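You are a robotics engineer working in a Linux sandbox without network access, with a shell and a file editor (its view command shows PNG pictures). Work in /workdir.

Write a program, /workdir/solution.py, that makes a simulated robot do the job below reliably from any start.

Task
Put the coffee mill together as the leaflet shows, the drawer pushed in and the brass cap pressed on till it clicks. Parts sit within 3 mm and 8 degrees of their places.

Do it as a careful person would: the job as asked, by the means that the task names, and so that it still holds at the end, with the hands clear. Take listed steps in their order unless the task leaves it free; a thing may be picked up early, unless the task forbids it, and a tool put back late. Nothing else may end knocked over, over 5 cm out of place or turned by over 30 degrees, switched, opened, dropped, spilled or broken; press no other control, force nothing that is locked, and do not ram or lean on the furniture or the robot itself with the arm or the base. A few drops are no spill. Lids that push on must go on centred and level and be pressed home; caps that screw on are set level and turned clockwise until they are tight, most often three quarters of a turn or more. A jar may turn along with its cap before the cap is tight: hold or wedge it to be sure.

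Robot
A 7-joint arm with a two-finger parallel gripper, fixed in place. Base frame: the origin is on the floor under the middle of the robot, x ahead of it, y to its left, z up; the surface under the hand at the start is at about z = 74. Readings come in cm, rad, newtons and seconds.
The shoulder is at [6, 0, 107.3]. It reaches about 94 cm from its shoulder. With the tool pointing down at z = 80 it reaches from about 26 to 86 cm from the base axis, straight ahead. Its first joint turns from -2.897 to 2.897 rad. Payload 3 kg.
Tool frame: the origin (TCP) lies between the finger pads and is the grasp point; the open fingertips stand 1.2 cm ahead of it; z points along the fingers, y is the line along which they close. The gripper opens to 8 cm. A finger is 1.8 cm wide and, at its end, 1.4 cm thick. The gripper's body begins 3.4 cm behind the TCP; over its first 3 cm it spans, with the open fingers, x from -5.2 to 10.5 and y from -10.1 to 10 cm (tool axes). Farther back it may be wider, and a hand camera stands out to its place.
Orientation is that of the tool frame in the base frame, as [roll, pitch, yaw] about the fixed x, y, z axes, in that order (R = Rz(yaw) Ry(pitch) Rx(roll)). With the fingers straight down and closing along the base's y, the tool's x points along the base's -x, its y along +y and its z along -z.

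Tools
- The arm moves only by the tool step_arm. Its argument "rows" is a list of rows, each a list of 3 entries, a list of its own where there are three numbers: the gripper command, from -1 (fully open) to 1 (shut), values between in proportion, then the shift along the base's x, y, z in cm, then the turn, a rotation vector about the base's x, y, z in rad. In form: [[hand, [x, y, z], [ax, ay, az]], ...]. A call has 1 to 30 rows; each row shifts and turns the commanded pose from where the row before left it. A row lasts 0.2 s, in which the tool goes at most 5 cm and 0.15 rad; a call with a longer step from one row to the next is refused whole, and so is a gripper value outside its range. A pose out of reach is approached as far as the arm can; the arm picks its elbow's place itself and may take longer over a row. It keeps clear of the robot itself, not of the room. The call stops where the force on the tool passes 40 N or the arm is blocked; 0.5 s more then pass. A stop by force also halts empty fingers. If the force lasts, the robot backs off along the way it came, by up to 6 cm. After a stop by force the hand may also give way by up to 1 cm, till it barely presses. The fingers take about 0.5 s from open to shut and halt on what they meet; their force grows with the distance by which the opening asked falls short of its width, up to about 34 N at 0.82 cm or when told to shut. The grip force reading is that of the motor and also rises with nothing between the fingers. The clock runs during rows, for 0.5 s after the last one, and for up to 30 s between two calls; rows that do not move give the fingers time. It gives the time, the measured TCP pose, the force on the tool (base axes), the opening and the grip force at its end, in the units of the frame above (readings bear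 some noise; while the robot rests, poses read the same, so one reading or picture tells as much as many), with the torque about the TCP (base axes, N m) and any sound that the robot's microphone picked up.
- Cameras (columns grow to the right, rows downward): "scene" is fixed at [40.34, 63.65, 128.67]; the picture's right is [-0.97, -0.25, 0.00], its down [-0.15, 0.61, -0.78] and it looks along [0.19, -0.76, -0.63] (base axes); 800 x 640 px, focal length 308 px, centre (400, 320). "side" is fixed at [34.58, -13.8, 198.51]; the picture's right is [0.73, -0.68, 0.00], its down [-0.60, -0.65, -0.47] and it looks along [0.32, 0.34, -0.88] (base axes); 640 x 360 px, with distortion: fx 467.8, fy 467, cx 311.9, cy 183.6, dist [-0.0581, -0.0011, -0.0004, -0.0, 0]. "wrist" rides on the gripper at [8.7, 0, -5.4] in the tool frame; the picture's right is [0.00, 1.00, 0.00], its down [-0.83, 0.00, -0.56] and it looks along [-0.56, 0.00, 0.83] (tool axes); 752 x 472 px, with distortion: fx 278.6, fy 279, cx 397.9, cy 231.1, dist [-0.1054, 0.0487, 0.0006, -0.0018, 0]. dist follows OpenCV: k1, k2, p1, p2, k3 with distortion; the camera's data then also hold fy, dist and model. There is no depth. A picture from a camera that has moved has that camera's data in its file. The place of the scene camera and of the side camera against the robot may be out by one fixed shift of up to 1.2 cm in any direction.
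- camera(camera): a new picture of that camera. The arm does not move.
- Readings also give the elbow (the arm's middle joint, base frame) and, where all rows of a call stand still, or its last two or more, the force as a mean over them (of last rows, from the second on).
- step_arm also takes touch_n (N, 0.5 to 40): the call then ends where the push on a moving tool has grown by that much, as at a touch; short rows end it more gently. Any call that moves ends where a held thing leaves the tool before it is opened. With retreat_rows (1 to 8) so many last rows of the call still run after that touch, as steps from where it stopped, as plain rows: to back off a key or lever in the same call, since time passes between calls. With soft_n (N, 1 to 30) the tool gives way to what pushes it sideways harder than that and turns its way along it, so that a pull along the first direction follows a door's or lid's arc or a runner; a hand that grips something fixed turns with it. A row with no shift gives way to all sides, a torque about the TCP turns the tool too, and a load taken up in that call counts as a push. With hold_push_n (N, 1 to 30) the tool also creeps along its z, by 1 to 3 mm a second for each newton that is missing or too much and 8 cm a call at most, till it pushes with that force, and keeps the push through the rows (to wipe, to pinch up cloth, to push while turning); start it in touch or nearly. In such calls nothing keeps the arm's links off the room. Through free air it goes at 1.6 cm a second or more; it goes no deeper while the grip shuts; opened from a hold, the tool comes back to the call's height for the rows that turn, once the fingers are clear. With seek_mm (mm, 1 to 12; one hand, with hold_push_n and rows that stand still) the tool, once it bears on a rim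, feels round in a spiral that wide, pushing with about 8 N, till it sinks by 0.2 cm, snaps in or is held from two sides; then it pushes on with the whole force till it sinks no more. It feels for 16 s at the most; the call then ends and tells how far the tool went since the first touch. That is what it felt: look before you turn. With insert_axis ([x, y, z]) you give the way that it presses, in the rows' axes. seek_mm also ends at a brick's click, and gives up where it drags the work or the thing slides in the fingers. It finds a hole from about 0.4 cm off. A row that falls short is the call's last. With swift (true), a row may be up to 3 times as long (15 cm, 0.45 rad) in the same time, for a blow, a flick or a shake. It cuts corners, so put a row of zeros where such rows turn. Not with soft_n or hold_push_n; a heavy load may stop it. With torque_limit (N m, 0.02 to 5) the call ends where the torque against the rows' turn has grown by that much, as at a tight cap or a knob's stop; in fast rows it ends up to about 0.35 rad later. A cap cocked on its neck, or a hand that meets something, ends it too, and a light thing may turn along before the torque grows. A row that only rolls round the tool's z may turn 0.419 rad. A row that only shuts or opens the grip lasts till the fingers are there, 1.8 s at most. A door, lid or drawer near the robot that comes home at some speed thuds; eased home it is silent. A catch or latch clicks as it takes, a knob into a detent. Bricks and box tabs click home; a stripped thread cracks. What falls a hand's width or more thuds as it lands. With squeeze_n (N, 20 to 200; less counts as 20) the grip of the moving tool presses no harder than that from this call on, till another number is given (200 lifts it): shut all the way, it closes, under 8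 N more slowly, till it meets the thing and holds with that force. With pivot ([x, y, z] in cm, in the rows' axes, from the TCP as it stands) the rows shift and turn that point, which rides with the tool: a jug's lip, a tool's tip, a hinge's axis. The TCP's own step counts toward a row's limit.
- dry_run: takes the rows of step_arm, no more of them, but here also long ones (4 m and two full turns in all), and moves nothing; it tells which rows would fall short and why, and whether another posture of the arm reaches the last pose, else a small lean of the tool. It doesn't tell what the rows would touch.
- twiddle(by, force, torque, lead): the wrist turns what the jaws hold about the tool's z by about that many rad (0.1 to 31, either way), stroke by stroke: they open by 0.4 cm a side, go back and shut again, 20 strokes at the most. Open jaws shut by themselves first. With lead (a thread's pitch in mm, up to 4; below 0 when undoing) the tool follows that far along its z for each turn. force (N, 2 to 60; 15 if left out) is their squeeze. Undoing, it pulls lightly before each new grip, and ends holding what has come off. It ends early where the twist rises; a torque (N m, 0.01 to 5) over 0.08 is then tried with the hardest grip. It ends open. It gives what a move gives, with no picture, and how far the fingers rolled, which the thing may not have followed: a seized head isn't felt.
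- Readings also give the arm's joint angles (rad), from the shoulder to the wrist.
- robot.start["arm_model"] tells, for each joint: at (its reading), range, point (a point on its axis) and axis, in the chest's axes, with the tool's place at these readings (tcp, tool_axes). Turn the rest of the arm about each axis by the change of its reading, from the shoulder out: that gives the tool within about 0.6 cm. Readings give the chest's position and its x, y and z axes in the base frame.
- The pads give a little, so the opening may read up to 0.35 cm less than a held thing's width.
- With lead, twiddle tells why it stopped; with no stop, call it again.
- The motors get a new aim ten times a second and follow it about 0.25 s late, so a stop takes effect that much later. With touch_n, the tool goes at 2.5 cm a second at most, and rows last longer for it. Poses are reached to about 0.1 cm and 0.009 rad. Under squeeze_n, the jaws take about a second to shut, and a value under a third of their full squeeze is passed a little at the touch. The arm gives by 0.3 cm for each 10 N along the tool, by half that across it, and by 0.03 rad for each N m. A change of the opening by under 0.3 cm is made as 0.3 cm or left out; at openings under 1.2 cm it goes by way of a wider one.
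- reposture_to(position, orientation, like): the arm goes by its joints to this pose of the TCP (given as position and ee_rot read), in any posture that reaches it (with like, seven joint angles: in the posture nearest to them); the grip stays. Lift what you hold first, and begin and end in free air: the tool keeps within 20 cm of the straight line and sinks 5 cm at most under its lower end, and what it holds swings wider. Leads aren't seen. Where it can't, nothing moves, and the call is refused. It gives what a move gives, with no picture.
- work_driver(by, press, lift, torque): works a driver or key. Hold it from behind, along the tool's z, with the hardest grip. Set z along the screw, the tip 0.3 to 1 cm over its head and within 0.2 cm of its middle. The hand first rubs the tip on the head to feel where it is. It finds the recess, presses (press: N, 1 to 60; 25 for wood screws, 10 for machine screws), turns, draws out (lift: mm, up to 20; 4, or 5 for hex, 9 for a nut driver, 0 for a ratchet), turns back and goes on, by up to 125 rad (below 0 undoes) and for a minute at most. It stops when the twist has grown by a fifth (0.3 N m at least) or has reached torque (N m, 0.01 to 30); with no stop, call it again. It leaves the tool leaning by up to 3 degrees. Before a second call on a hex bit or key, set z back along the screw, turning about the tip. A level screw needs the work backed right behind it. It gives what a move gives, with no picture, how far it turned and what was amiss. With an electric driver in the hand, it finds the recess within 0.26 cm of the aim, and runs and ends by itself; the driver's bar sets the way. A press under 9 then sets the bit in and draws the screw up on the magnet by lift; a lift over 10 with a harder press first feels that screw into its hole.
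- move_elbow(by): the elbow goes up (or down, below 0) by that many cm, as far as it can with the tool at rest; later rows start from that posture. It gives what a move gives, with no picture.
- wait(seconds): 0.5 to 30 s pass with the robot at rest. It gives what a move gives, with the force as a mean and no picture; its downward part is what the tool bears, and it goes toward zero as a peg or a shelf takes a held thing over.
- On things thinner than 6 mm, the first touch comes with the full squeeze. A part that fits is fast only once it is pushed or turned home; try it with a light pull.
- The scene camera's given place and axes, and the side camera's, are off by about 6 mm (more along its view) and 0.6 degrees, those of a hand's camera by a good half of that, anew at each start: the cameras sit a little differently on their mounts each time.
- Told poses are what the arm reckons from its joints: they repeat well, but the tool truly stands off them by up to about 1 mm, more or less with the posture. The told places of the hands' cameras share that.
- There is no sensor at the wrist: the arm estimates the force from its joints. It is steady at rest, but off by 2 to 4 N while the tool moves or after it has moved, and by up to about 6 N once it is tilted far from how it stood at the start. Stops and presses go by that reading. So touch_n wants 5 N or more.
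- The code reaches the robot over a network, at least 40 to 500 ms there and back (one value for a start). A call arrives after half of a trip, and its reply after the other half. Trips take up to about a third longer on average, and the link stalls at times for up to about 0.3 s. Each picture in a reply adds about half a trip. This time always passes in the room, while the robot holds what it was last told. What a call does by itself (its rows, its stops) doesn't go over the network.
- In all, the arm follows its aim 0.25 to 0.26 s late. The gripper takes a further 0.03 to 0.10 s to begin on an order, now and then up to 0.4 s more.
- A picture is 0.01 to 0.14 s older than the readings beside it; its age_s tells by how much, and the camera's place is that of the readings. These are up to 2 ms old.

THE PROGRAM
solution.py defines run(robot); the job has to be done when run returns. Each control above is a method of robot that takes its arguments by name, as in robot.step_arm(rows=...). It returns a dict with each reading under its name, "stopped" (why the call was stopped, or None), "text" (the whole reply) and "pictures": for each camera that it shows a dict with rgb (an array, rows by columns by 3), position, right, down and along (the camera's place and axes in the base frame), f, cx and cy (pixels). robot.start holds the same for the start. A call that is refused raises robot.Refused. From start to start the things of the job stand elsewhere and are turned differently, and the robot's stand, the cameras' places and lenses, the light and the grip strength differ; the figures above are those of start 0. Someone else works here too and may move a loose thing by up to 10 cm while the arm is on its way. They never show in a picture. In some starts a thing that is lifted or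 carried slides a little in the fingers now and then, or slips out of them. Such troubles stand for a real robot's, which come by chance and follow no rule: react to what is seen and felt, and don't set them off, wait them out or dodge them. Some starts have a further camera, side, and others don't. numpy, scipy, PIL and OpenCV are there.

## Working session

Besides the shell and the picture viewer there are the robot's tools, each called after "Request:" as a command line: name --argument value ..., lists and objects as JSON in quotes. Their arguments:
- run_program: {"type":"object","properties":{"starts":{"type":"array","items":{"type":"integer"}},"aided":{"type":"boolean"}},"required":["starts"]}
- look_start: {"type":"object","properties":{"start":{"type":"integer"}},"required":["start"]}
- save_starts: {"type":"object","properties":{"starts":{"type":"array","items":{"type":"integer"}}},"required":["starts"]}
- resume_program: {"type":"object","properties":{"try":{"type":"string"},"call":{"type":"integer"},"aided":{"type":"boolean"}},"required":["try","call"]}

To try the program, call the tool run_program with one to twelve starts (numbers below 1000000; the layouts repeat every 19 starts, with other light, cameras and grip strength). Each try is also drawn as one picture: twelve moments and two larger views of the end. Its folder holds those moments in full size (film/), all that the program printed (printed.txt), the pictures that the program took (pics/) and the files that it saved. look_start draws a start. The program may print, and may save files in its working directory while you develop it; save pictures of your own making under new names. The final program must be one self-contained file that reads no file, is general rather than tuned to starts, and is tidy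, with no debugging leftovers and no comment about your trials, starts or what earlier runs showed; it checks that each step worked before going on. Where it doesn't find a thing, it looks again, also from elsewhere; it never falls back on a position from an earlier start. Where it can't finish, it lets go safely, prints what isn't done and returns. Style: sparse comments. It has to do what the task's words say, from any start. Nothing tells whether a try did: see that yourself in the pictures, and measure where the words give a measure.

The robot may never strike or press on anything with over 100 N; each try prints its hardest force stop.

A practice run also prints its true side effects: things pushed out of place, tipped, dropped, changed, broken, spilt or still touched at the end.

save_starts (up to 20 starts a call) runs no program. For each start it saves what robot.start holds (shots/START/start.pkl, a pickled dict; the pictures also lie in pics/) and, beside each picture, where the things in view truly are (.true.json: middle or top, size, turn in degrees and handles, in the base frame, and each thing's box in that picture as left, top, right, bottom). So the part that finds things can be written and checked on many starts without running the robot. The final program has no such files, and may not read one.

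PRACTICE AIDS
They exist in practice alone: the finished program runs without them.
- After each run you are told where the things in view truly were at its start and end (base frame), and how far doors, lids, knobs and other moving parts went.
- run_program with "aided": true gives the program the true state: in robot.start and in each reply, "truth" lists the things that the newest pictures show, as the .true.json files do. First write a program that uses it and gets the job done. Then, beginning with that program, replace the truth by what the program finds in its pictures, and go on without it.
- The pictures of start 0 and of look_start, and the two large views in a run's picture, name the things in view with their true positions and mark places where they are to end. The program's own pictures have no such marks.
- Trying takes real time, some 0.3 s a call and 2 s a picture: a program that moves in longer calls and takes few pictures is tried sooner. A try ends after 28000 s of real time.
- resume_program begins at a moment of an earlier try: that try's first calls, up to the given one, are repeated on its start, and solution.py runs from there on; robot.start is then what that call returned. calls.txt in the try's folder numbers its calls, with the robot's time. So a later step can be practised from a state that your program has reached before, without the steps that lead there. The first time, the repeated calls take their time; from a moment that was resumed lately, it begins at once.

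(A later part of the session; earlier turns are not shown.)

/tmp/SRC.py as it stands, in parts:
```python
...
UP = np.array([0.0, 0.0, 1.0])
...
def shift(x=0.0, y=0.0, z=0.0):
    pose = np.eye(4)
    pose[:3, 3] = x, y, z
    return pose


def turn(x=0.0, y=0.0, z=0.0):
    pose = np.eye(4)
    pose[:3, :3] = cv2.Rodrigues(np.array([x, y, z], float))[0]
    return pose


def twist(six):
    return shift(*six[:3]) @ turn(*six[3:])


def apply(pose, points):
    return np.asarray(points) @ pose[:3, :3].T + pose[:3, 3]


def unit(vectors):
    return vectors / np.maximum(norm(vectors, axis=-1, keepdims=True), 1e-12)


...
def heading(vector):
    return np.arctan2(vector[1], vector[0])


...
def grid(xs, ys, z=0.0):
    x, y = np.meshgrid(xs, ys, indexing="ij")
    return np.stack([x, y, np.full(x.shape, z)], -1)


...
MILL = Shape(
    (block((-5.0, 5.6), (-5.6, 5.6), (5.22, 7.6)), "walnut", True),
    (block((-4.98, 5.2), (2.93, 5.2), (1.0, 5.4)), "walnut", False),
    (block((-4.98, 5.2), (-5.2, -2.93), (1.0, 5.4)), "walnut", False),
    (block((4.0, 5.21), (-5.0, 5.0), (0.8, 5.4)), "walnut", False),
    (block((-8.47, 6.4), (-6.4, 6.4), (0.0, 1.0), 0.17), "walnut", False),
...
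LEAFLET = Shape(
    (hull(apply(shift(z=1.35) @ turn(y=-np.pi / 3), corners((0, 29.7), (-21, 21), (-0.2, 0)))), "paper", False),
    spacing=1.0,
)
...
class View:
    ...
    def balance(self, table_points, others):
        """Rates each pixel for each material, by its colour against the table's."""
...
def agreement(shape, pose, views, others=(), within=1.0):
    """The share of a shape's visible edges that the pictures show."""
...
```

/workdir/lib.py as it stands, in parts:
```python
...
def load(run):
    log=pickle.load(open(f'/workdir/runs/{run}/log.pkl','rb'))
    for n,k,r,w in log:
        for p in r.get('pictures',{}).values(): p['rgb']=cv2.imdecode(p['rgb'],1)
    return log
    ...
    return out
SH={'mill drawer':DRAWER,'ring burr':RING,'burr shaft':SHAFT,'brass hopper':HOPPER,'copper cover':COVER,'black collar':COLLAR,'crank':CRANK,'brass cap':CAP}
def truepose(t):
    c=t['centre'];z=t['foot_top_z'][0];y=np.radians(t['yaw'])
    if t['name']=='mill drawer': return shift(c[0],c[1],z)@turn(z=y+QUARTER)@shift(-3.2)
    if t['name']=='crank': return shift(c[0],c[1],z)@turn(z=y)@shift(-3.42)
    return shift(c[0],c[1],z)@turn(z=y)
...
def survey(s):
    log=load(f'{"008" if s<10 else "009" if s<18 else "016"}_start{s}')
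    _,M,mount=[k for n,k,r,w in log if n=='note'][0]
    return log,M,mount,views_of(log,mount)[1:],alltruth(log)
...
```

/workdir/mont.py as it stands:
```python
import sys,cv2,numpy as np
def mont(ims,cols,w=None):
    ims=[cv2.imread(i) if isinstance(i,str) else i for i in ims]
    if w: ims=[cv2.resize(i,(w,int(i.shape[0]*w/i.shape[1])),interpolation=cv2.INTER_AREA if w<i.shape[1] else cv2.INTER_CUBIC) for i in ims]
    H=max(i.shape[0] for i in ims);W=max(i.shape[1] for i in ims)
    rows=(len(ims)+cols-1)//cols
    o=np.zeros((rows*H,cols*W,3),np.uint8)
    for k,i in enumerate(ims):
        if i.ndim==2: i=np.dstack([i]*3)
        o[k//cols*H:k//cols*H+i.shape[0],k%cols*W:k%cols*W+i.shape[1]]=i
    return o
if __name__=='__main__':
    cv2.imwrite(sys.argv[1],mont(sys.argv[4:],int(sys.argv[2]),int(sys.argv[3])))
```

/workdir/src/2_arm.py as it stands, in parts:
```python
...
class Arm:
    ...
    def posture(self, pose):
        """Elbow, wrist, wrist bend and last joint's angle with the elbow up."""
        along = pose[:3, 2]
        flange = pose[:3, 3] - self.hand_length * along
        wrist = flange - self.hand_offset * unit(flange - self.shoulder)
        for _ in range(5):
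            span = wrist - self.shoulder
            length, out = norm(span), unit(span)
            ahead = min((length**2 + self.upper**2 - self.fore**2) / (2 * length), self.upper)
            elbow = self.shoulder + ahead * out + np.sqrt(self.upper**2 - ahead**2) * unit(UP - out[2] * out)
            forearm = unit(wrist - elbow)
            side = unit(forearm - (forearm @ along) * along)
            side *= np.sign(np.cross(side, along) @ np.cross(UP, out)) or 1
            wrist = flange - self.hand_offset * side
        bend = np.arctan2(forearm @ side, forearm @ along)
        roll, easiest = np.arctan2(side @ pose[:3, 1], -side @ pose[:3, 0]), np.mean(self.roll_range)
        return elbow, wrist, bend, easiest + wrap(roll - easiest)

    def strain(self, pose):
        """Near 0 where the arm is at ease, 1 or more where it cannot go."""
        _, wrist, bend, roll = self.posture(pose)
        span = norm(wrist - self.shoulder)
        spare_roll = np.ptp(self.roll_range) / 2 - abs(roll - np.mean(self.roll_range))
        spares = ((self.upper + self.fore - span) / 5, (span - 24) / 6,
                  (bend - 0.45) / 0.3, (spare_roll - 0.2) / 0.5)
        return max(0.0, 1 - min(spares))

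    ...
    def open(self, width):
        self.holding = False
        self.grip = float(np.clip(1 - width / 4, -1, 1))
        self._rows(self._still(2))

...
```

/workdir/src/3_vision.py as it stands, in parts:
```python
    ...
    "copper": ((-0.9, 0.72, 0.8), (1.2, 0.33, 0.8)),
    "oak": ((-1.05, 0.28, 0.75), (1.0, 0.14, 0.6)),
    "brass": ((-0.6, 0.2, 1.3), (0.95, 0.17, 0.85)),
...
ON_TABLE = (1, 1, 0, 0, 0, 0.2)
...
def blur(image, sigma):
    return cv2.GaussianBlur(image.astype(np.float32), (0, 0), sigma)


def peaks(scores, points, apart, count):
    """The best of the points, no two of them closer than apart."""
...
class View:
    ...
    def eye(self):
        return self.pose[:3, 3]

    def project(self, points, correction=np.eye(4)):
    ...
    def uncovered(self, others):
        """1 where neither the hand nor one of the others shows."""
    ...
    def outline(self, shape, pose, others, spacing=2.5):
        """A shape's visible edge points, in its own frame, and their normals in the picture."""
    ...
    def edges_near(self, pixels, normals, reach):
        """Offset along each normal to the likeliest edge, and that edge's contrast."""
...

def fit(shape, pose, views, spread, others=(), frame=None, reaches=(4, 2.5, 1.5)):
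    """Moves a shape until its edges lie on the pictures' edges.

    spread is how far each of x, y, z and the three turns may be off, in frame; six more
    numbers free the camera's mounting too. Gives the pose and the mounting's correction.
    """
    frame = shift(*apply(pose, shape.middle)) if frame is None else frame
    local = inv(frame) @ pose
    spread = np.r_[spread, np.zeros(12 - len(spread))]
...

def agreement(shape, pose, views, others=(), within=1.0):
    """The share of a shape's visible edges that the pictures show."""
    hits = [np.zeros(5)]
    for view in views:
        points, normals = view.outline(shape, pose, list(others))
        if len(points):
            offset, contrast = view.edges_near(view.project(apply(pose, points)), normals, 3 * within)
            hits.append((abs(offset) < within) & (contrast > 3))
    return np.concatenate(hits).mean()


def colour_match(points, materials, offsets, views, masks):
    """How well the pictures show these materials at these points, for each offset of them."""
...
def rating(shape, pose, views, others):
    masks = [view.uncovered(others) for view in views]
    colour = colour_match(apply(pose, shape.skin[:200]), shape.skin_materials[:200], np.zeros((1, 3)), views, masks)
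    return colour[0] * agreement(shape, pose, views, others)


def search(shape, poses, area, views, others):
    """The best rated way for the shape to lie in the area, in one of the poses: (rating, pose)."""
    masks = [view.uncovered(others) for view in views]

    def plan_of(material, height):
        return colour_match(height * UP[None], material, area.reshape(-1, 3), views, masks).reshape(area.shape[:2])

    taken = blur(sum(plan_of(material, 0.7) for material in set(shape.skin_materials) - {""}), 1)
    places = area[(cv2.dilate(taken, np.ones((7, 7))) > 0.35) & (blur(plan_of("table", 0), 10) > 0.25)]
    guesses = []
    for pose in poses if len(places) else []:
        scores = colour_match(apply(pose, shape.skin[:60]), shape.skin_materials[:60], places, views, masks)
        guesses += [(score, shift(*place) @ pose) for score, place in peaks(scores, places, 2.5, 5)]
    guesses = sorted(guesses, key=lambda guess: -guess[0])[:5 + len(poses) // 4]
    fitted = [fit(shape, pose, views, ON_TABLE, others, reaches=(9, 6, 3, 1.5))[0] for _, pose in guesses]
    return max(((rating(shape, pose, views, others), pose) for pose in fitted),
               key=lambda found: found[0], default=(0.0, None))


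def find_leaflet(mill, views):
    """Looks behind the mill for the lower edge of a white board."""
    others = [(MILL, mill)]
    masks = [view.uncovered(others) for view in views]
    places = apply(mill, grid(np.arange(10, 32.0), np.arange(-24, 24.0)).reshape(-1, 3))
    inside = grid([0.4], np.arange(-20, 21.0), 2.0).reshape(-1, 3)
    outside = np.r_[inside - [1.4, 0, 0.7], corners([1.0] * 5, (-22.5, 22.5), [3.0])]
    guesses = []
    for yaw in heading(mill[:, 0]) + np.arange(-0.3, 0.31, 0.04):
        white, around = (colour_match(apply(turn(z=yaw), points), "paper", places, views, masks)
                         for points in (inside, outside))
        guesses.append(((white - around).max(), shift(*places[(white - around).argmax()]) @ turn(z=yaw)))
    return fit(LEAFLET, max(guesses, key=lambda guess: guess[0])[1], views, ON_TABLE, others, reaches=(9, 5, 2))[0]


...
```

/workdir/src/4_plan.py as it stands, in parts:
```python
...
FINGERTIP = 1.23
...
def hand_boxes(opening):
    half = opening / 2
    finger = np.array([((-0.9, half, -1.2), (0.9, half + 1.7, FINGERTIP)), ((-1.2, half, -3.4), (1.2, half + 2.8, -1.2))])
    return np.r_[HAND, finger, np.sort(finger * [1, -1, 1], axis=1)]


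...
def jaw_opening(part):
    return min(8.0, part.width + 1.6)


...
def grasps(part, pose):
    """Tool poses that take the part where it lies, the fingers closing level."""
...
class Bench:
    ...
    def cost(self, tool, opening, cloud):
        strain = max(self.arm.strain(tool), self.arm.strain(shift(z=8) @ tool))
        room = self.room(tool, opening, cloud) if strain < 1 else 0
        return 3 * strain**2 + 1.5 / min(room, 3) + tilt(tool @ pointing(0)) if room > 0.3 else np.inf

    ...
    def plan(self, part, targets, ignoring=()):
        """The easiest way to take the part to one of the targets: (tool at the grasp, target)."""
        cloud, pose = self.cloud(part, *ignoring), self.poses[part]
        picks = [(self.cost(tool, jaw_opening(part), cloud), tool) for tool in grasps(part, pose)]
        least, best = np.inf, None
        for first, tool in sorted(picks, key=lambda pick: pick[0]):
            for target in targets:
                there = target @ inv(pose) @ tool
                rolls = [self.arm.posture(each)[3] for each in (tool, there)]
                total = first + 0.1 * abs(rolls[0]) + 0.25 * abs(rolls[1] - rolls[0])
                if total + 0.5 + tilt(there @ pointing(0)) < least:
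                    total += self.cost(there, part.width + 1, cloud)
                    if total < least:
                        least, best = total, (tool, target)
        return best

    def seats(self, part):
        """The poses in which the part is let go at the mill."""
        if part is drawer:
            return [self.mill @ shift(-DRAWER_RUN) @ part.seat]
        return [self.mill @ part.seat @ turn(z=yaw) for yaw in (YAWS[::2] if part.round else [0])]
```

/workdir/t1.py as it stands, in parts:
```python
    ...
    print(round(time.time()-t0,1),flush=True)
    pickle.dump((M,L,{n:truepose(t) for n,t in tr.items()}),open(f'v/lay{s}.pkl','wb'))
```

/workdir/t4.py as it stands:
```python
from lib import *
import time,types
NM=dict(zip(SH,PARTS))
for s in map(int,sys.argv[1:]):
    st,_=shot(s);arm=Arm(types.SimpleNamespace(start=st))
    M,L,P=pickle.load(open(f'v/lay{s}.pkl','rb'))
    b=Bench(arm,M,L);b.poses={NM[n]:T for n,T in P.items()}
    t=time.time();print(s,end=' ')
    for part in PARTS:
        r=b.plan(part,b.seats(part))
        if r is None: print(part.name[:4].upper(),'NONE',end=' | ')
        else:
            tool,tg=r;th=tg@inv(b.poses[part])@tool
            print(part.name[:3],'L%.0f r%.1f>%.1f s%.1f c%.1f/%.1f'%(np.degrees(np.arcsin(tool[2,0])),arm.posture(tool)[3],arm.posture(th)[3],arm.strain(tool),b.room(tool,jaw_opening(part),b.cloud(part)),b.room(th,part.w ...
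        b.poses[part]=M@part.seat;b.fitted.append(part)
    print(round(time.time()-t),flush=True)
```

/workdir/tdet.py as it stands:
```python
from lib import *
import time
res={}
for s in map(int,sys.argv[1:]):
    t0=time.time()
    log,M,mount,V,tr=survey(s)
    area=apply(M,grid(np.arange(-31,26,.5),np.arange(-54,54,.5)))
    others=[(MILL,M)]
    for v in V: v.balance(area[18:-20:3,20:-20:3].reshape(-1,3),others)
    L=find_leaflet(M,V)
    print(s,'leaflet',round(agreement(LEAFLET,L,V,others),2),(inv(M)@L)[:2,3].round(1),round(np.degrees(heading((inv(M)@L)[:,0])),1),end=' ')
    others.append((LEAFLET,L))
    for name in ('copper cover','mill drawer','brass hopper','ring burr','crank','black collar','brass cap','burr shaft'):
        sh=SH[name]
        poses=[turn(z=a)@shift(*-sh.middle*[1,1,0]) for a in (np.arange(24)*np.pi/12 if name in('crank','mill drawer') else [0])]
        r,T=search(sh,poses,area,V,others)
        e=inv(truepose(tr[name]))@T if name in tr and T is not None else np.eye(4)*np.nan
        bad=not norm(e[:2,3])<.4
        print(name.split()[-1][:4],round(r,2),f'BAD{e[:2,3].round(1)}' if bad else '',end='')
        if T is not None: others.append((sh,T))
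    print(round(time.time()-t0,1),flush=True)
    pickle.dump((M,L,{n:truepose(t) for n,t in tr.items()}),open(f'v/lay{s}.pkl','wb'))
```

View /workdir/v/a.png

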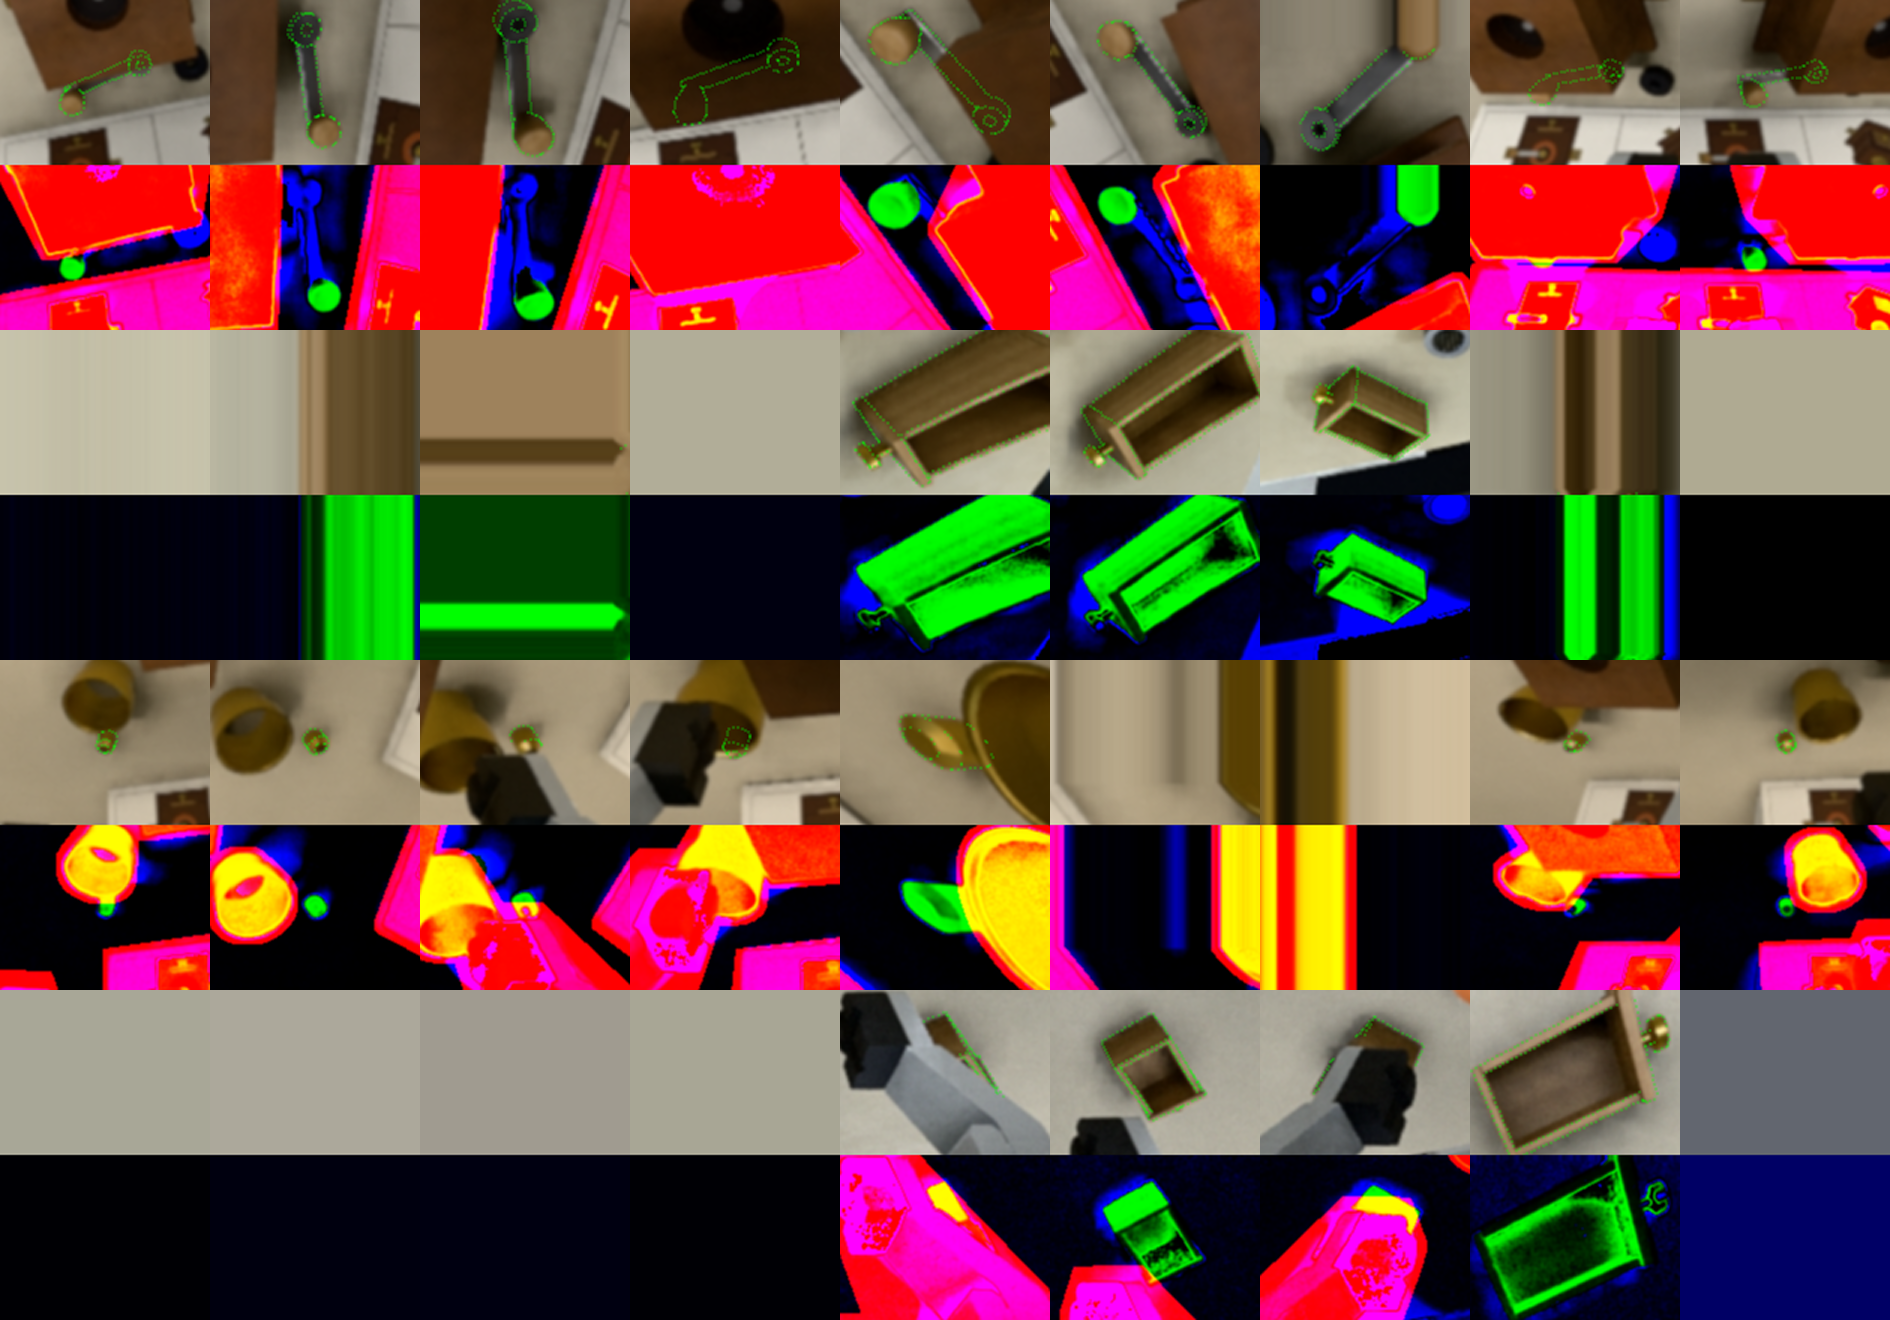

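```bash
cd /workdir && python3 - <<'E'
p='src/3_vision.py';s=open(p).read()
s=s.replace('"oak": ((-1.05, 0.28, 0.75), (1.0, 0.14, 0.6))','"oak": ((-0.95, 0.28, 0.65), (1.25, 0.17, 0.8))')
a=s.index('def fit(');b=s.index('def agreement')
s=s[:a]+'''def fit(shape, pose, views, spread, others=(), reach=0.3, frame=None):
    """Moves a shape until its edges lie on the pictures' edges, which are sought up to reach away.

    spread is how far each of x, y, z and the three turns may be off, in frame; six more
    numbers free the camera's mounting too. Gives the pose and the mounting's correction.
    """
    frame = shift(*apply(pose, shape.middle)) if frame is None else frame
    local = inv(frame) @ pose
    spread = np.r_[spread, np.zeros(12 - len(spread))]
    axes = np.diag(spread)[spread > 0]

    def unpack(x):
        numbers = x @ axes
        return frame @ twist(numbers[:6]) @ local, twist(numbers[6:])

    def misses(x):
        moved, correction = unpack(x)
        return np.concatenate([((view.project(apply(moved, points), correction) - found) * normals).sum(1)
                               for view, points, normals, found in matches])

    x = np.zeros(len(axes))
    for share in (1, 0.7, 0.4, 0.2, 0):
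        moved, correction = unpack(x)
        matches, trust, spans = [], [], []
        for view in views:
            points, normals = view.outline(shape, moved, list(others))
            if len(points):
                span = min(1.5 + share * reach * view.focal[0] / norm(view.eye - frame[:3, 3]), 16)
                pixels = view.project(apply(moved, points), correction)
                offset, contrast = view.edges_near(pixels, normals, span)
                matches.append((view, points, normals, pixels + normals * offset[:, None]))
                trust += list(np.clip((contrast - 2) / 10, 0, 1))
                spans += [span] * len(points)
        if not matches:
            break
        jacobian = np.array([misses(x + nudge) for nudge in 1e-3 * np.eye(len(x))]).T
        jacobian = (jacobian - misses(x)[:, None]) / 1e-3
        for scale in (0.6, 0.4, 0.25, 0.25):
            miss = misses(x)
            weighted = jacobian.T * trust / (1 + (miss / spans / scale)**2)
            x = x - np.linalg.solve(weighted @ jacobian + np.eye(len(x)), weighted @ miss + x)
    return unpack(x)


'''+s[b:]
a=s.index('def search(');b=s.index('def find_leaflet')
s=s[:a]+'''def plan_view(material, area, views, masks):
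    return colour_match(np.zeros((1, 3)), material, area.reshape(-1, 3), views, masks).reshape(area.shape[:2])


def search(shape, poses, area, allowed, views, others):
    """The best rated way for the shape to lie in one of the poses on a grid of places: (rating, pose)."""
    masks = [view.uncovered(others) for view in views]
    taken = sum(plan_view(material, area + 0.7 * UP, views, masks) for material in set(shape.skin_materials) - {""})
    places = area[allowed & (cv2.dilate(blur(taken, 1), np.ones((7, 7))) > 0.3)]
    guesses = []
    for pose in poses if len(places) else []:
        scores = colour_match(apply(pose, shape.skin[:60]), shape.skin_materials[:60], places, views, masks)
        guesses += [(score, shift(*place) @ pose) for score, place in peaks(scores, places, 2.5, 5)]
    guesses = sorted(guesses, key=lambda guess: -guess[0])[:5 + len(poses) // 3]
    fitted = [fit(shape, pose, views, ON_TABLE, others, 0.2 + 0.12 * shape.radius)[0]
              for score, pose in guesses if score > 0.5 * guesses[0][0]]
    return max(((rating(shape, pose, views, others), pose) for pose in fitted),
               key=lambda found: found[0], default=(0.0, None))


def table_top(area, views, others):
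    """Which points of the grid lie on the table."""
    bare = plan_view("table", area, views, [view.uncovered(others) for view in views])
    _, labels, sizes, _ = cv2.connectedComponentsWithStats((blur(bare, 2) > 0.4).astype(np.uint8))
    points = cv2.findNonZero((labels == 1 + sizes[1:, cv2.CC_STAT_AREA].argmax()).astype(np.uint8))
    top = cv2.fillConvexPoly(np.zeros(bare.shape, np.uint8), cv2.convexHull(points), 1)
    return cv2.erode(top, np.ones((7, 7))) > 0


'''+s[b:]
s=s.replace('ON_TABLE, others, reaches=(9, 5, 2))[0]','ON_TABLE, others, 1.0)[0]')
open(p,'w').write(s)
p='tdet.py';s=open(p).read()
s=s.replace('np.arange(-31,26,.5)','np.arange(-40,30,.5)').replace('area[18:-20','area[36:-30').replace("    others.append((LEAFLET,L))","    others.append((LEAFLET,L));top=table_top(area,V,others);print(np.flatnonzero(top.any(1))[0]/2-40,end=' ')").replace('poses,area,V','poses,area,top,V')
open(p,'w').write(s)

p='src/2_arm.py';s=open(p).read()
s=s.replace('''            side = unit(forearm - (forearm @ along) * along)
''','''            onward = forearm + 0.5 * unit(out * [1, 1, 0])
            side = unit(onward - (onward @ along) * along)
''').replace('(bend - 0.45) / 0.3','(bend + 0.1) / 0.4')
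open(p,'w').write(s)
p='src/4_plan.py';s=open(p).read()
s=s.replace('''    finger = np.array([((-0.9, half, -1.2), (0.9, half + 1.7, FINGERTIP)), ((-1.2, half, -3.4), (1.2, half + 2.8, -1.2))])''','''    finger = np.array([((-0.9, half, -1.2), (0.9, half + 1.7, 0.5)), ((-1.2, half, -3.4), (1.2, half + 2.8, -1.2))])''')
s=s.replace('''        picks = [(self.cost(tool, jaw_opening(part), cloud), tool) for tool in grasps(part, pose)]
        least, best = np.inf, None
''','''        picks = [(self.cost(tool, jaw_opening(part), cloud), tool) for tool in grasps(part, pose)]
        least, best, known = np.inf, None, {}
''').replace('''                    total += self.cost(there, part.width + 1, cloud)
                    if total < least:
                        least, best = total, (tool, target)''','''                    key = tuple(there.round(2).flat)
                    if key not in known:
                        known[key] = self.cost(there, part.width + 1, cloud)
                    if total + known[key] < least:
                        least, best = total + known[key], (tool, target)''').replace('YAWS[::2] if part.round','YAWS if part.round')
open(p,'w').write(s)
E
export OMP_NUM_THREADS=1; python3 tdet.py 0 1 2 3 4 5 6 7 8 9 > /tmp/a & python3 tdet.py 10 11 12 13 14 15 16 17 18 > /tmp/b; wait; cat /tmp/a /tmp/b | cut -d']' -f2- ; python3 t4.py 0 1 2 3 4 5 6 7 8 9 > /tmp/a & python3 t4.py 10 11 12 13 14 15 16 17 18 > /tmp/b; wait; cat /tmp/a /tmp/b | sed 's/L-0 /L0 /g; s/ s0.0//g'
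```

```text
 10.5 -33.0 cove 0.46 draw 0.59 hopp 0.53 burr 0.57 cran 0.48 coll 0.57 cap 0.37 shaf 0.19 BAD[-33.5 -39.7]15.2
 -6.7 -33.0 cove 0.52 draw 0.66 hopp 0.53 burr 0.5 cran 0.42 coll 0.58 cap 0.57 shaf 0.49 13.8
 -0.9 -33.0 cove 0.43 draw 0.59 hopp 0.58 burr 0.57 cran 0.48 coll 0.69 cap 0.5 shaf 0.61 13.2
 -0.7 -33.0 cove 0.52 draw 0.58 hopp 0.51 burr 0.57 cran 0.52 coll 0.66 cap 0.48 shaf 0.48 13.7
 -2.3 -33.0 cove 0.56 draw 0.54 hopp 0.55 burr 0.61 cran 0.25 BAD[32.  -5.9]coll 0.69 cap 0.39 shaf 0.62 14.0
 -5.2 -32.5 cove 0.53 draw 0.54 hopp 0.65 burr 0.6 cran 0.45 coll 0.58 cap 0.48 shaf 0.55 12.9
 5.6 -33.0 cove 0.43 draw 0.64 hopp 0.56 burr 0.51 cran 0.57 coll 0.54 cap 0.58 shaf 0.53 14.5
 2.9 -33.0 cove 0.55 draw 0.6 hopp 0.45 burr 0.6 cran 0.49 coll 0.36 cap 0.35 shaf 0.49 14.5
 3.2 -33.0 cove 0.52 draw 0.6 hopp 0.55 burr 0.42 cran 0.56 coll 0.65 cap 0.54 shaf 0.52 13.8
 2.3 -33.0 cove 0.46 draw 0.58 hopp 0.56 burr 0.49 cran 0.41 coll 0.52 cap 0.17 BAD[-0.1  0.8]shaf 0.62 13.2
 -8.1 -33.0 cove 0.47 draw 0.63 hopp 0.52 burr 0.55 cran 0.53 coll 0.58 cap 0.51 shaf 0.5 14.4
 -1.7 -33.0 cove 0.52 draw 0.61 hopp 0.55 burr 0.6 cran 0.52 coll 0.58 cap 0.48 shaf 0.54 14.1
 0.4 -33.5 cove 0.54 draw 0.57 hopp 0.45 burr 0.52 cran 0.59 coll 0.61 cap 0.53 shaf 0.47 13.1
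 1.1 -33.0 cove 0.55 draw 0.67 hopp 0.57 burr 0.57 cran 0.6 coll 0.59 cap 0.42 shaf 0.46 13.7
 -6.2 -33.5 cove 0.51 draw 0.47 hopp 0.65 burr 0.54 cran 0.54 coll 0.59 cap 0.57 shaf 0.59 14.0
 -7.4 -33.0 cove 0.51 draw 0.71 hopp 0.51 burr 0.6 cran 0.53 coll 0.42 cap 0.49 shaf 0.62 13.9
 -10.0 -33.0 cove 0.45 draw 0.58 hopp 0.49 burr 0.52 cran 0.38 coll 0.36 cap 0.34 shaf 0.56 14.1
 -7.6 -33.5 cove 0.48 draw 0.42 hopp 0.52 burr 0.56 cran 0.52 coll 0.43 cap 0.51 shaf 0.59 13.2
 -9.0 -34.0 cove 0.42 draw 0.73 hopp 0.6 burr 0.47 cran 0.59 coll 0.35 cap 0.48 shaf 0.61 14.9
0 dra L0 r-0.5>-3.4 c4.5/0.4 | RING NONE | bur L0 r-0.1>-0.1 c3.8/17.6 | hop L52 r1.6>1.2 s0.7 c2.7/1.0 | cov L32 r1.3>1.3 c3.5/1.1 | col L0 r0.0>0.0 c4.7/1.3 | cra L12 r-1.8>-1.7 s0.5 c4.3/0.9 | cap L0 r-0.1>-0.2 c3.6/1.1 | 27
1 DRAW NONE | rin L12 r-0.1>-0.1 c1.9/0.9 | bur L0 r0.1>0.0 c3.8/17.6 | hop L52 r-0.8>-0.8 c2.7/1.1 | cov L32 r1.2>1.2 c3.2/1.1 | col L-12 r-2.2>-2.3 s0.2 c1.2/1.3 | cra L0 r0.4>-1.5 c4.7/0.9 | cap L-12 r-1.8>-1.8 c1.7/1.2 | 28
2 dra L12 r-0.2>-3.4 c4.7/1.4 | rin L0 r-1.2>-1.2 c2.5/0.9 | bur L0 r0.1>0.0 c4.0/17.6 | hop L52 r-0.6>-0.7 c2.7/1.2 | cov L32 r-0.7>-0.7 c3.5/1.1 | col L0 r-0.5>-0.5 c1.8/1.3 | cra L0 r0.8>-1.7 c4.7/0.9 | cap L0 r-0.2>-0.2 c2.9/1.2 | 28
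3 dra L-12 r-1.6>-0.6 c2.8/1.4 | rin L0 r-0.9>-0.8 c4.7/0.9 | bur L0 r0.1>0.0 c3.7/17.6 | hop L52 r1.0>1.1 c2.7/1.1 | COVE NONE | col L0 r-1.9>-1.9 c3.4/1.2 | cra L0 r-1.7>1.2 s0.4 c4.7/0.9 | cap L0 r-0.0>0.0 c4.6/1.1 | 28
4 dra L0 r1.5>-0.3 s0.2 c7.0/0.6 | rin L-12 r0.8>0.8 c1.6/0.9 | bur L0 r-0.1>0.0 c3.9/17.6 | hop L52 r-2.2>-1.6 s0.8 c2.7/1.1 | cov L32 r0.8>0.9 c3.3/0.9 | COLL NONE | CRAN NONE | cap L42 r0.9>-1.0 c1.4/1.1 | 27
5 dra L12 r-0.3>-3.4 s0.1 c4.4/1.4 | rin L0 r0.1>0.0 c4.6/0.9 | bur L0 r-0.1>-0.1 c5.1/17.6 | hop L52 r-1.2>-0.9 c2.3/1.1 | cov L32 r0.7>0.7 c3.5/1.0 | col L0 r0.0>0.2 c3.4/1.3 | cra L0 r0.0>-1.7 c4.7/0.9 | cap L12 r-0.3>-0.2 c2.5/1.2 | 28
6 dra L-12 r-1.5>-0.7 c3.0/1.4 | rin L0 r0.2>0.2 c3.2/0.9 | bur L0 r0.1>0.2 c4.4/17.6 | hop L52 r1.2>1.2 c2.7/1.1 | cov L32 r-1.2>-1.2 c3.5/0.9 | col L12 r0.7>0.8 c1.6/1.3 | cra L0 r0.1>-2.0 c1.9/0.9 | cap L0 r1.4>1.3 c1.9/1.2 | 28
7 dra L0 r-2.7>-0.3 c1.0/0.6 | rin L0 r-0.7>-0.6 c1.1/0.9 | bur L0 r-0.0>-0.0 c4.1/17.6 | hop L52 r-0.9>-0.9 c2.7/1.1 | cov L32 r-0.7>-0.7 c3.5/1.0 | col L0 r-0.0>-0.1 c4.7/1.3 | cra L-12 r-1.1>-2.0 c1.1/0.8 | cap L0 r-0.1>-0.0 c4.8/1.1 | 28
8 dra L-12 r-2.7>0.1 c4.0/1.4 | rin L0 r0.0>-0.1 s0.4 c6.2/0.9 | bur L0 r-0.6>-0.5 c2.8/17.6 | hop L52 r1.2>1.2 c2.7/1.1 | cov L32 r-0.2>-0.2 c3.5/1.0 | col L0 r-0.1>-0.1 c1.0/1.3 | cra L0 r-1.6>-1.5 s0.7 c2.6/0.9 | CAP NONE | 28
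9 dra L12 r-0.7>-3.4 c6.7/1.4 | rin L-12 r0.1>0.0 c4.0/0.9 | bur L0 r0.1>0.1 c4.3/17.6 | hop L52 r1.3>1.2 c1.6/1.1 | cov L32 r1.3>1.3 c3.5/1.1 | col L0 r-0.1>-0.0 c3.1/1.3 | cra L0 r0.4>-1.7 c4.7/0.9 | cap L32 r1.8>0.5 s0.8 c1.5/1.2 | 27
10 dra L-12 r1.1>-0.3 c1.7/1.4 | rin L0 r-0.2>-0.1 c1.6/0.9 | bur L0 r-0.1>-0.1 c4.9/17.6 | hop L52 r1.2>1.1 c2.7/1.1 | cov L32 r-0.7>-0.8 c3.5/1.1 | col L0 r-2.4>-2.5 c2.4/1.3 | cra L0 r0.4>-1.7 c1.2/0.9 | cap L22 r0.9>0.9 c0.6/1.2 | 28
11 dra L12 r-0.1>-2.4 c6.7/1.4 | rin L0 r-0.2>-0.2 c1.4/0.9 | bur L0 r-0.1>-0.1 c2.9/17.6 | hop L52 r0.8>0.9 c2.7/1.1 | cov L12 r-0.3>-0.2 c2.5/0.5 | col L0 r0.2>0.3 c3.5/1.3 | CRAN NONE | cap L0 r0.0>0.0 c4.8/1.2 | 27
12 dra L-12 r0.8>0.3 c4.8/1.4 | rin L0 r-0.0>0.1 c6.2/0.9 | bur L0 r-0.1>-0.0 c3.2/17.6 | hop L52 r-0.5>-0.5 c2.7/1.2 | cov L32 r0.3>0.2 c3.5/1.0 | col L0 r1.3>1.2 c2.5/1.3 | CRAN NONE | cap L0 r-0.9>-1.0 c1.7/1.2 | 27
13 dra L-12 r1.4>-0.5 s0.1 c4.8/1.4 | rin L0 r0.5>0.6 c4.1/0.9 | bur L0 r-0.1>0.0 c2.8/17.6 | hop L52 r-2.4>-1.4 s0.5 c1.7/1.1 | cov L32 r-0.8>-0.8 c3.0/1.0 | col L0 r-0.2>-0.2 c1.8/1.3 | cra L-12 r-1.0>1.4 c1.3/0.9 | cap L0 r0.4>0.5 c4.8/1.2 | 27
14 dra L-12 r-0.4>0.3 s0.4 c4.8/1.4 | rin L32 r-1.6>-1.7 s0.1 c1.4/0.8 | bur L0 r0.0>-0.1 c4.7/17.6 | hop L52 r-0.9>-0.7 c2.7/1.1 | cov L32 r-0.8>-0.7 c3.5/0.9 | col L0 r0.2>0.3 c4.7/1.4 | CRAN NONE | cap L-12 r-1.6>-1.7 c2.3/1.2 | 27
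15 DRAW NONE | rin L-12 r-0.6>-0.4 s0.1 c2.0/0.9 | bur L0 r0.1>0.2 c3.9/17.6 | hop L52 r1.4>1.3 c2.7/1.1 | cov L32 r1.2>1.2 c3.5/0.9 | col L12 r-2.8>-2.8 s0.4 c3.6/1.3 | cra L42 r1.1>1.1 c1.0/0.7 | cap L0 r0.8>0.8 c4.8/1.3 | 26
16 dra L0 r-2.9>-0.2 c3.8/0.6 | rin L0 r0.6>0.7 c4.0/0.9 | bur L0 r0.0>-0.0 c3.2/17.6 | hop L52 r1.2>1.2 c1.8/1.1 | cov L22 r1.3>1.3 s0.1 c4.6/0.9 | col L0 r-0.8>-0.7 c2.5/1.2 | cra L0 r-1.0>1.4 c4.7/0.9 | cap L0 r0.4>0.5 c3.1/1.2 | 27
17 dra L0 r1.6>-0.2 s0.5 c7.0/0.6 | rin L0 r-0.1>-0.1 c3.8/0.9 | bur L0 r0.1>0.1 c4.0/17.6 | hop L52 r1.2>1.2 c2.7/1.1 | cov L32 r-0.8>-0.5 c3.5/1.0 | col L12 r0.0>0.0 c4.4/1.4 | cra L12 r0.3>-1.6 c1.8/0.8 | CAP NONE | 27
18 dra L-12 r1.5>-0.3 s0.2 c1.7/1.4 | rin L-12 r-0.0>0.0 c4.0/0.9 | bur L0 r0.0>0.0 c3.9/17.6 | hop L52 r1.2>1.3 c2.7/1.1 | cov L32 r-0.9>-0.9 c3.5/1.0 | col L0 r-0.7>-0.5 c2.7/1.3 | CRAN NONE | cap L0 r-0.1>-0.2 c4.8/1.1 | 27
```

```bash
cd /workdir && cat > t3.py <<'E'
from lib import *
order=('copper cover','mill drawer','brass hopper','ring burr','crank','black collar','brass cap','burr shaft')
for s,name in ((4,'crank'),(0,'burr shaft'),(9,'brass cap')):
    log,M,mount,V,tr=survey(s)
    M,L,P=pickle.load(open(f'v/lay{s}.pkl','rb'))
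    area=apply(M,grid(np.arange(-40,30,.5),np.arange(-54,54,.5)))
    others=[(MILL,M),(LEAFLET,L)]+[(SH[n],P[n]) for n in order[:order.index(name)]]
    for v in V: v.balance(area[36:-30:3,20:-20:3].reshape(-1,3),others)
    masks=[v.uncovered(others) for v in V];shape=SH[name];views=V
    allowed=table_top(area,V,others[:2])
    poses=[turn(z=a)@shift(*-shape.middle*[1,1,0]) for a in (np.arange(24)*np.pi/12 if name in('crank','mill drawer') else [0])]
    taken = sum(plan_view(material, area + 0.7 * UP, views, masks) for material in set(shape.skin_materials) - {""})
    places = area[allowed & (cv2.dilate(blur(taken, 1), np.ones((7, 7))) > 0.3)]
    guesses = []
    for pose in poses:
        scores = colour_match(apply(pose, shape.skin[:60]), shape.skin_materials[:60], places, views, masks)
        guesses += [(score, shift(*place) @ pose) for score, place in peaks(scores, places, 2.5, 5)]
    guesses = sorted(guesses, key=lambda guess: -guess[0])[:5 + len(poses) // 3]
    print(s,'true',(inv(M)@P[name])[:2,3],colour_match(apply(P[name], shape.skin[:60]), shape.skin_materials[:60], np.zeros((1,3)), views, masks))
    for sc,T in guesses:
        F=fit(shape,T,views,ON_TABLE,others,0.2+.12*shape.radius)[0]
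        print('  ',round(sc,2),(inv(M)@T)[:2,3],(inv(M)@F)[:2,3],round(np.degrees(heading((inv(P[name])@F)[:,0]))),round(agreement(shape,F,views,others),2))
E
python3 t3.py
```

```text
4 true [9.026 0.963] [0.56]
   0.78 [10.323  5.391] [10.9    5.496] -87 0.19
   0.78 [10.479  5.721] [10.489  5.956] -76 0.26
   0.76 [10.44   5.001] [10.388  4.671] -109 0.25
   0.74 [9.932 5.933] [10.004  6.034] -58 0.3
   0.73 [9.823 5.11 ] [9.49  5.095] -108 0.19
   0.68 [9.719 5.479] [9.607 5.698] -42 0.26
   0.66 [  8.999 -31.06 ] [  9.212 -31.095] -18 0.38
   0.64 [  8.89  -31.177] [  9.148 -31.154] -20 0.44
   0.63 [  9.432 -31.567] [  9.355 -31.624] -51 0.39
   0.63 [  9.219 -31.521] [  9.246 -31.531] -46 0.38
   0.62 [  9.979 -32.279] [ 10.294 -32.175] -66 0.26
   0.61 [8.677 4.609] [8.258 4.266] 95 0.2
   0.6 [8.521 3.779] [8.735 3.257] 111 0.29
0 true [10.26   6.886] [0.497]
   0.56 [-33.   41.5] [-32.813  41.308] 38 0.25
   0.55 [-33.  38.] [-32.93  37.73] 38 0.19
   0.55 [-33.   34.5] [-33.143  35.395] 37 0.32
   0.54 [-33.  -10.5] [-31.372  -9.966] 38 0.2
   0.53 [-33.   26.5] [-32.999  26.612] 38 0.21
9 true [ 17.054 -13.144] [0.504]
   0.48 [ 16.5 -13. ] [ 16.294 -13.031] -120 0.36
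   0.09 [ 19.  -13.5] [ 18.726 -13.6  ] -117 0.17
   0.06 [ 15. -11.] [ 14.444 -11.431] -117 0.23
   0.01 [ 14.5 -14.5] [ 14.11  -14.176] -118 0.28
   0.0 [ 17.  -15.5] [ 16.638 -14.913] -117 0.23
```

```bash
cd /workdir && python3 - <<'E'
from lib import *
ims=[]
for run in ('005_start5','006_start5','007_start5'):
    log=pickle.load(open(f'runs/{run}/log.pkl','rb'))
    for tag,r in log.items():
        t={x['name']:x for x in r.get('truth',[])}
        if 'burr shaft' in t and 'wrist' in r['pictures']:
            v=View(r['pictures']['wrist']);T=truepose(t['burr shaft']);top=T[:3,3]+[0,0,9.8]
            d=norm(top-v.eye)
            if d<15:
                print(run[:3],tag,round(d,1),t['burr shaft']['centre'],t['burr shaft']['yaw'],t['burr shaft']['tilt'],r['last']['opening'],round(np.degrees(r['last']['ee_rot'][2])),[t['crank'][k] for k in('centre','yaw','tilt')] if 'crank' in t and 'crank' in tag.lower() else '')
                c=v.project(top[None])[0]
                im=cv2.getRectSubPix(r['pictures']['wrist']['rgb'][...,::-1].copy(),(90,100),tuple(c))
                im=cv2.resize(im,None,fx=3.6,fy=3.6,interpolation=cv2.INTER_CUBIC);cv2.putText(im,tag,(3,14),0,.5,(0,255,0));ims.append(im)
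cv2.imwrite('v/a.png',mont(ims[:18],6))
E
```

```text
Traceback (most recent call last):
  File "<stdin>", line 5, in <module>
AttributeError: 'list' object has no attribute 'items'
```

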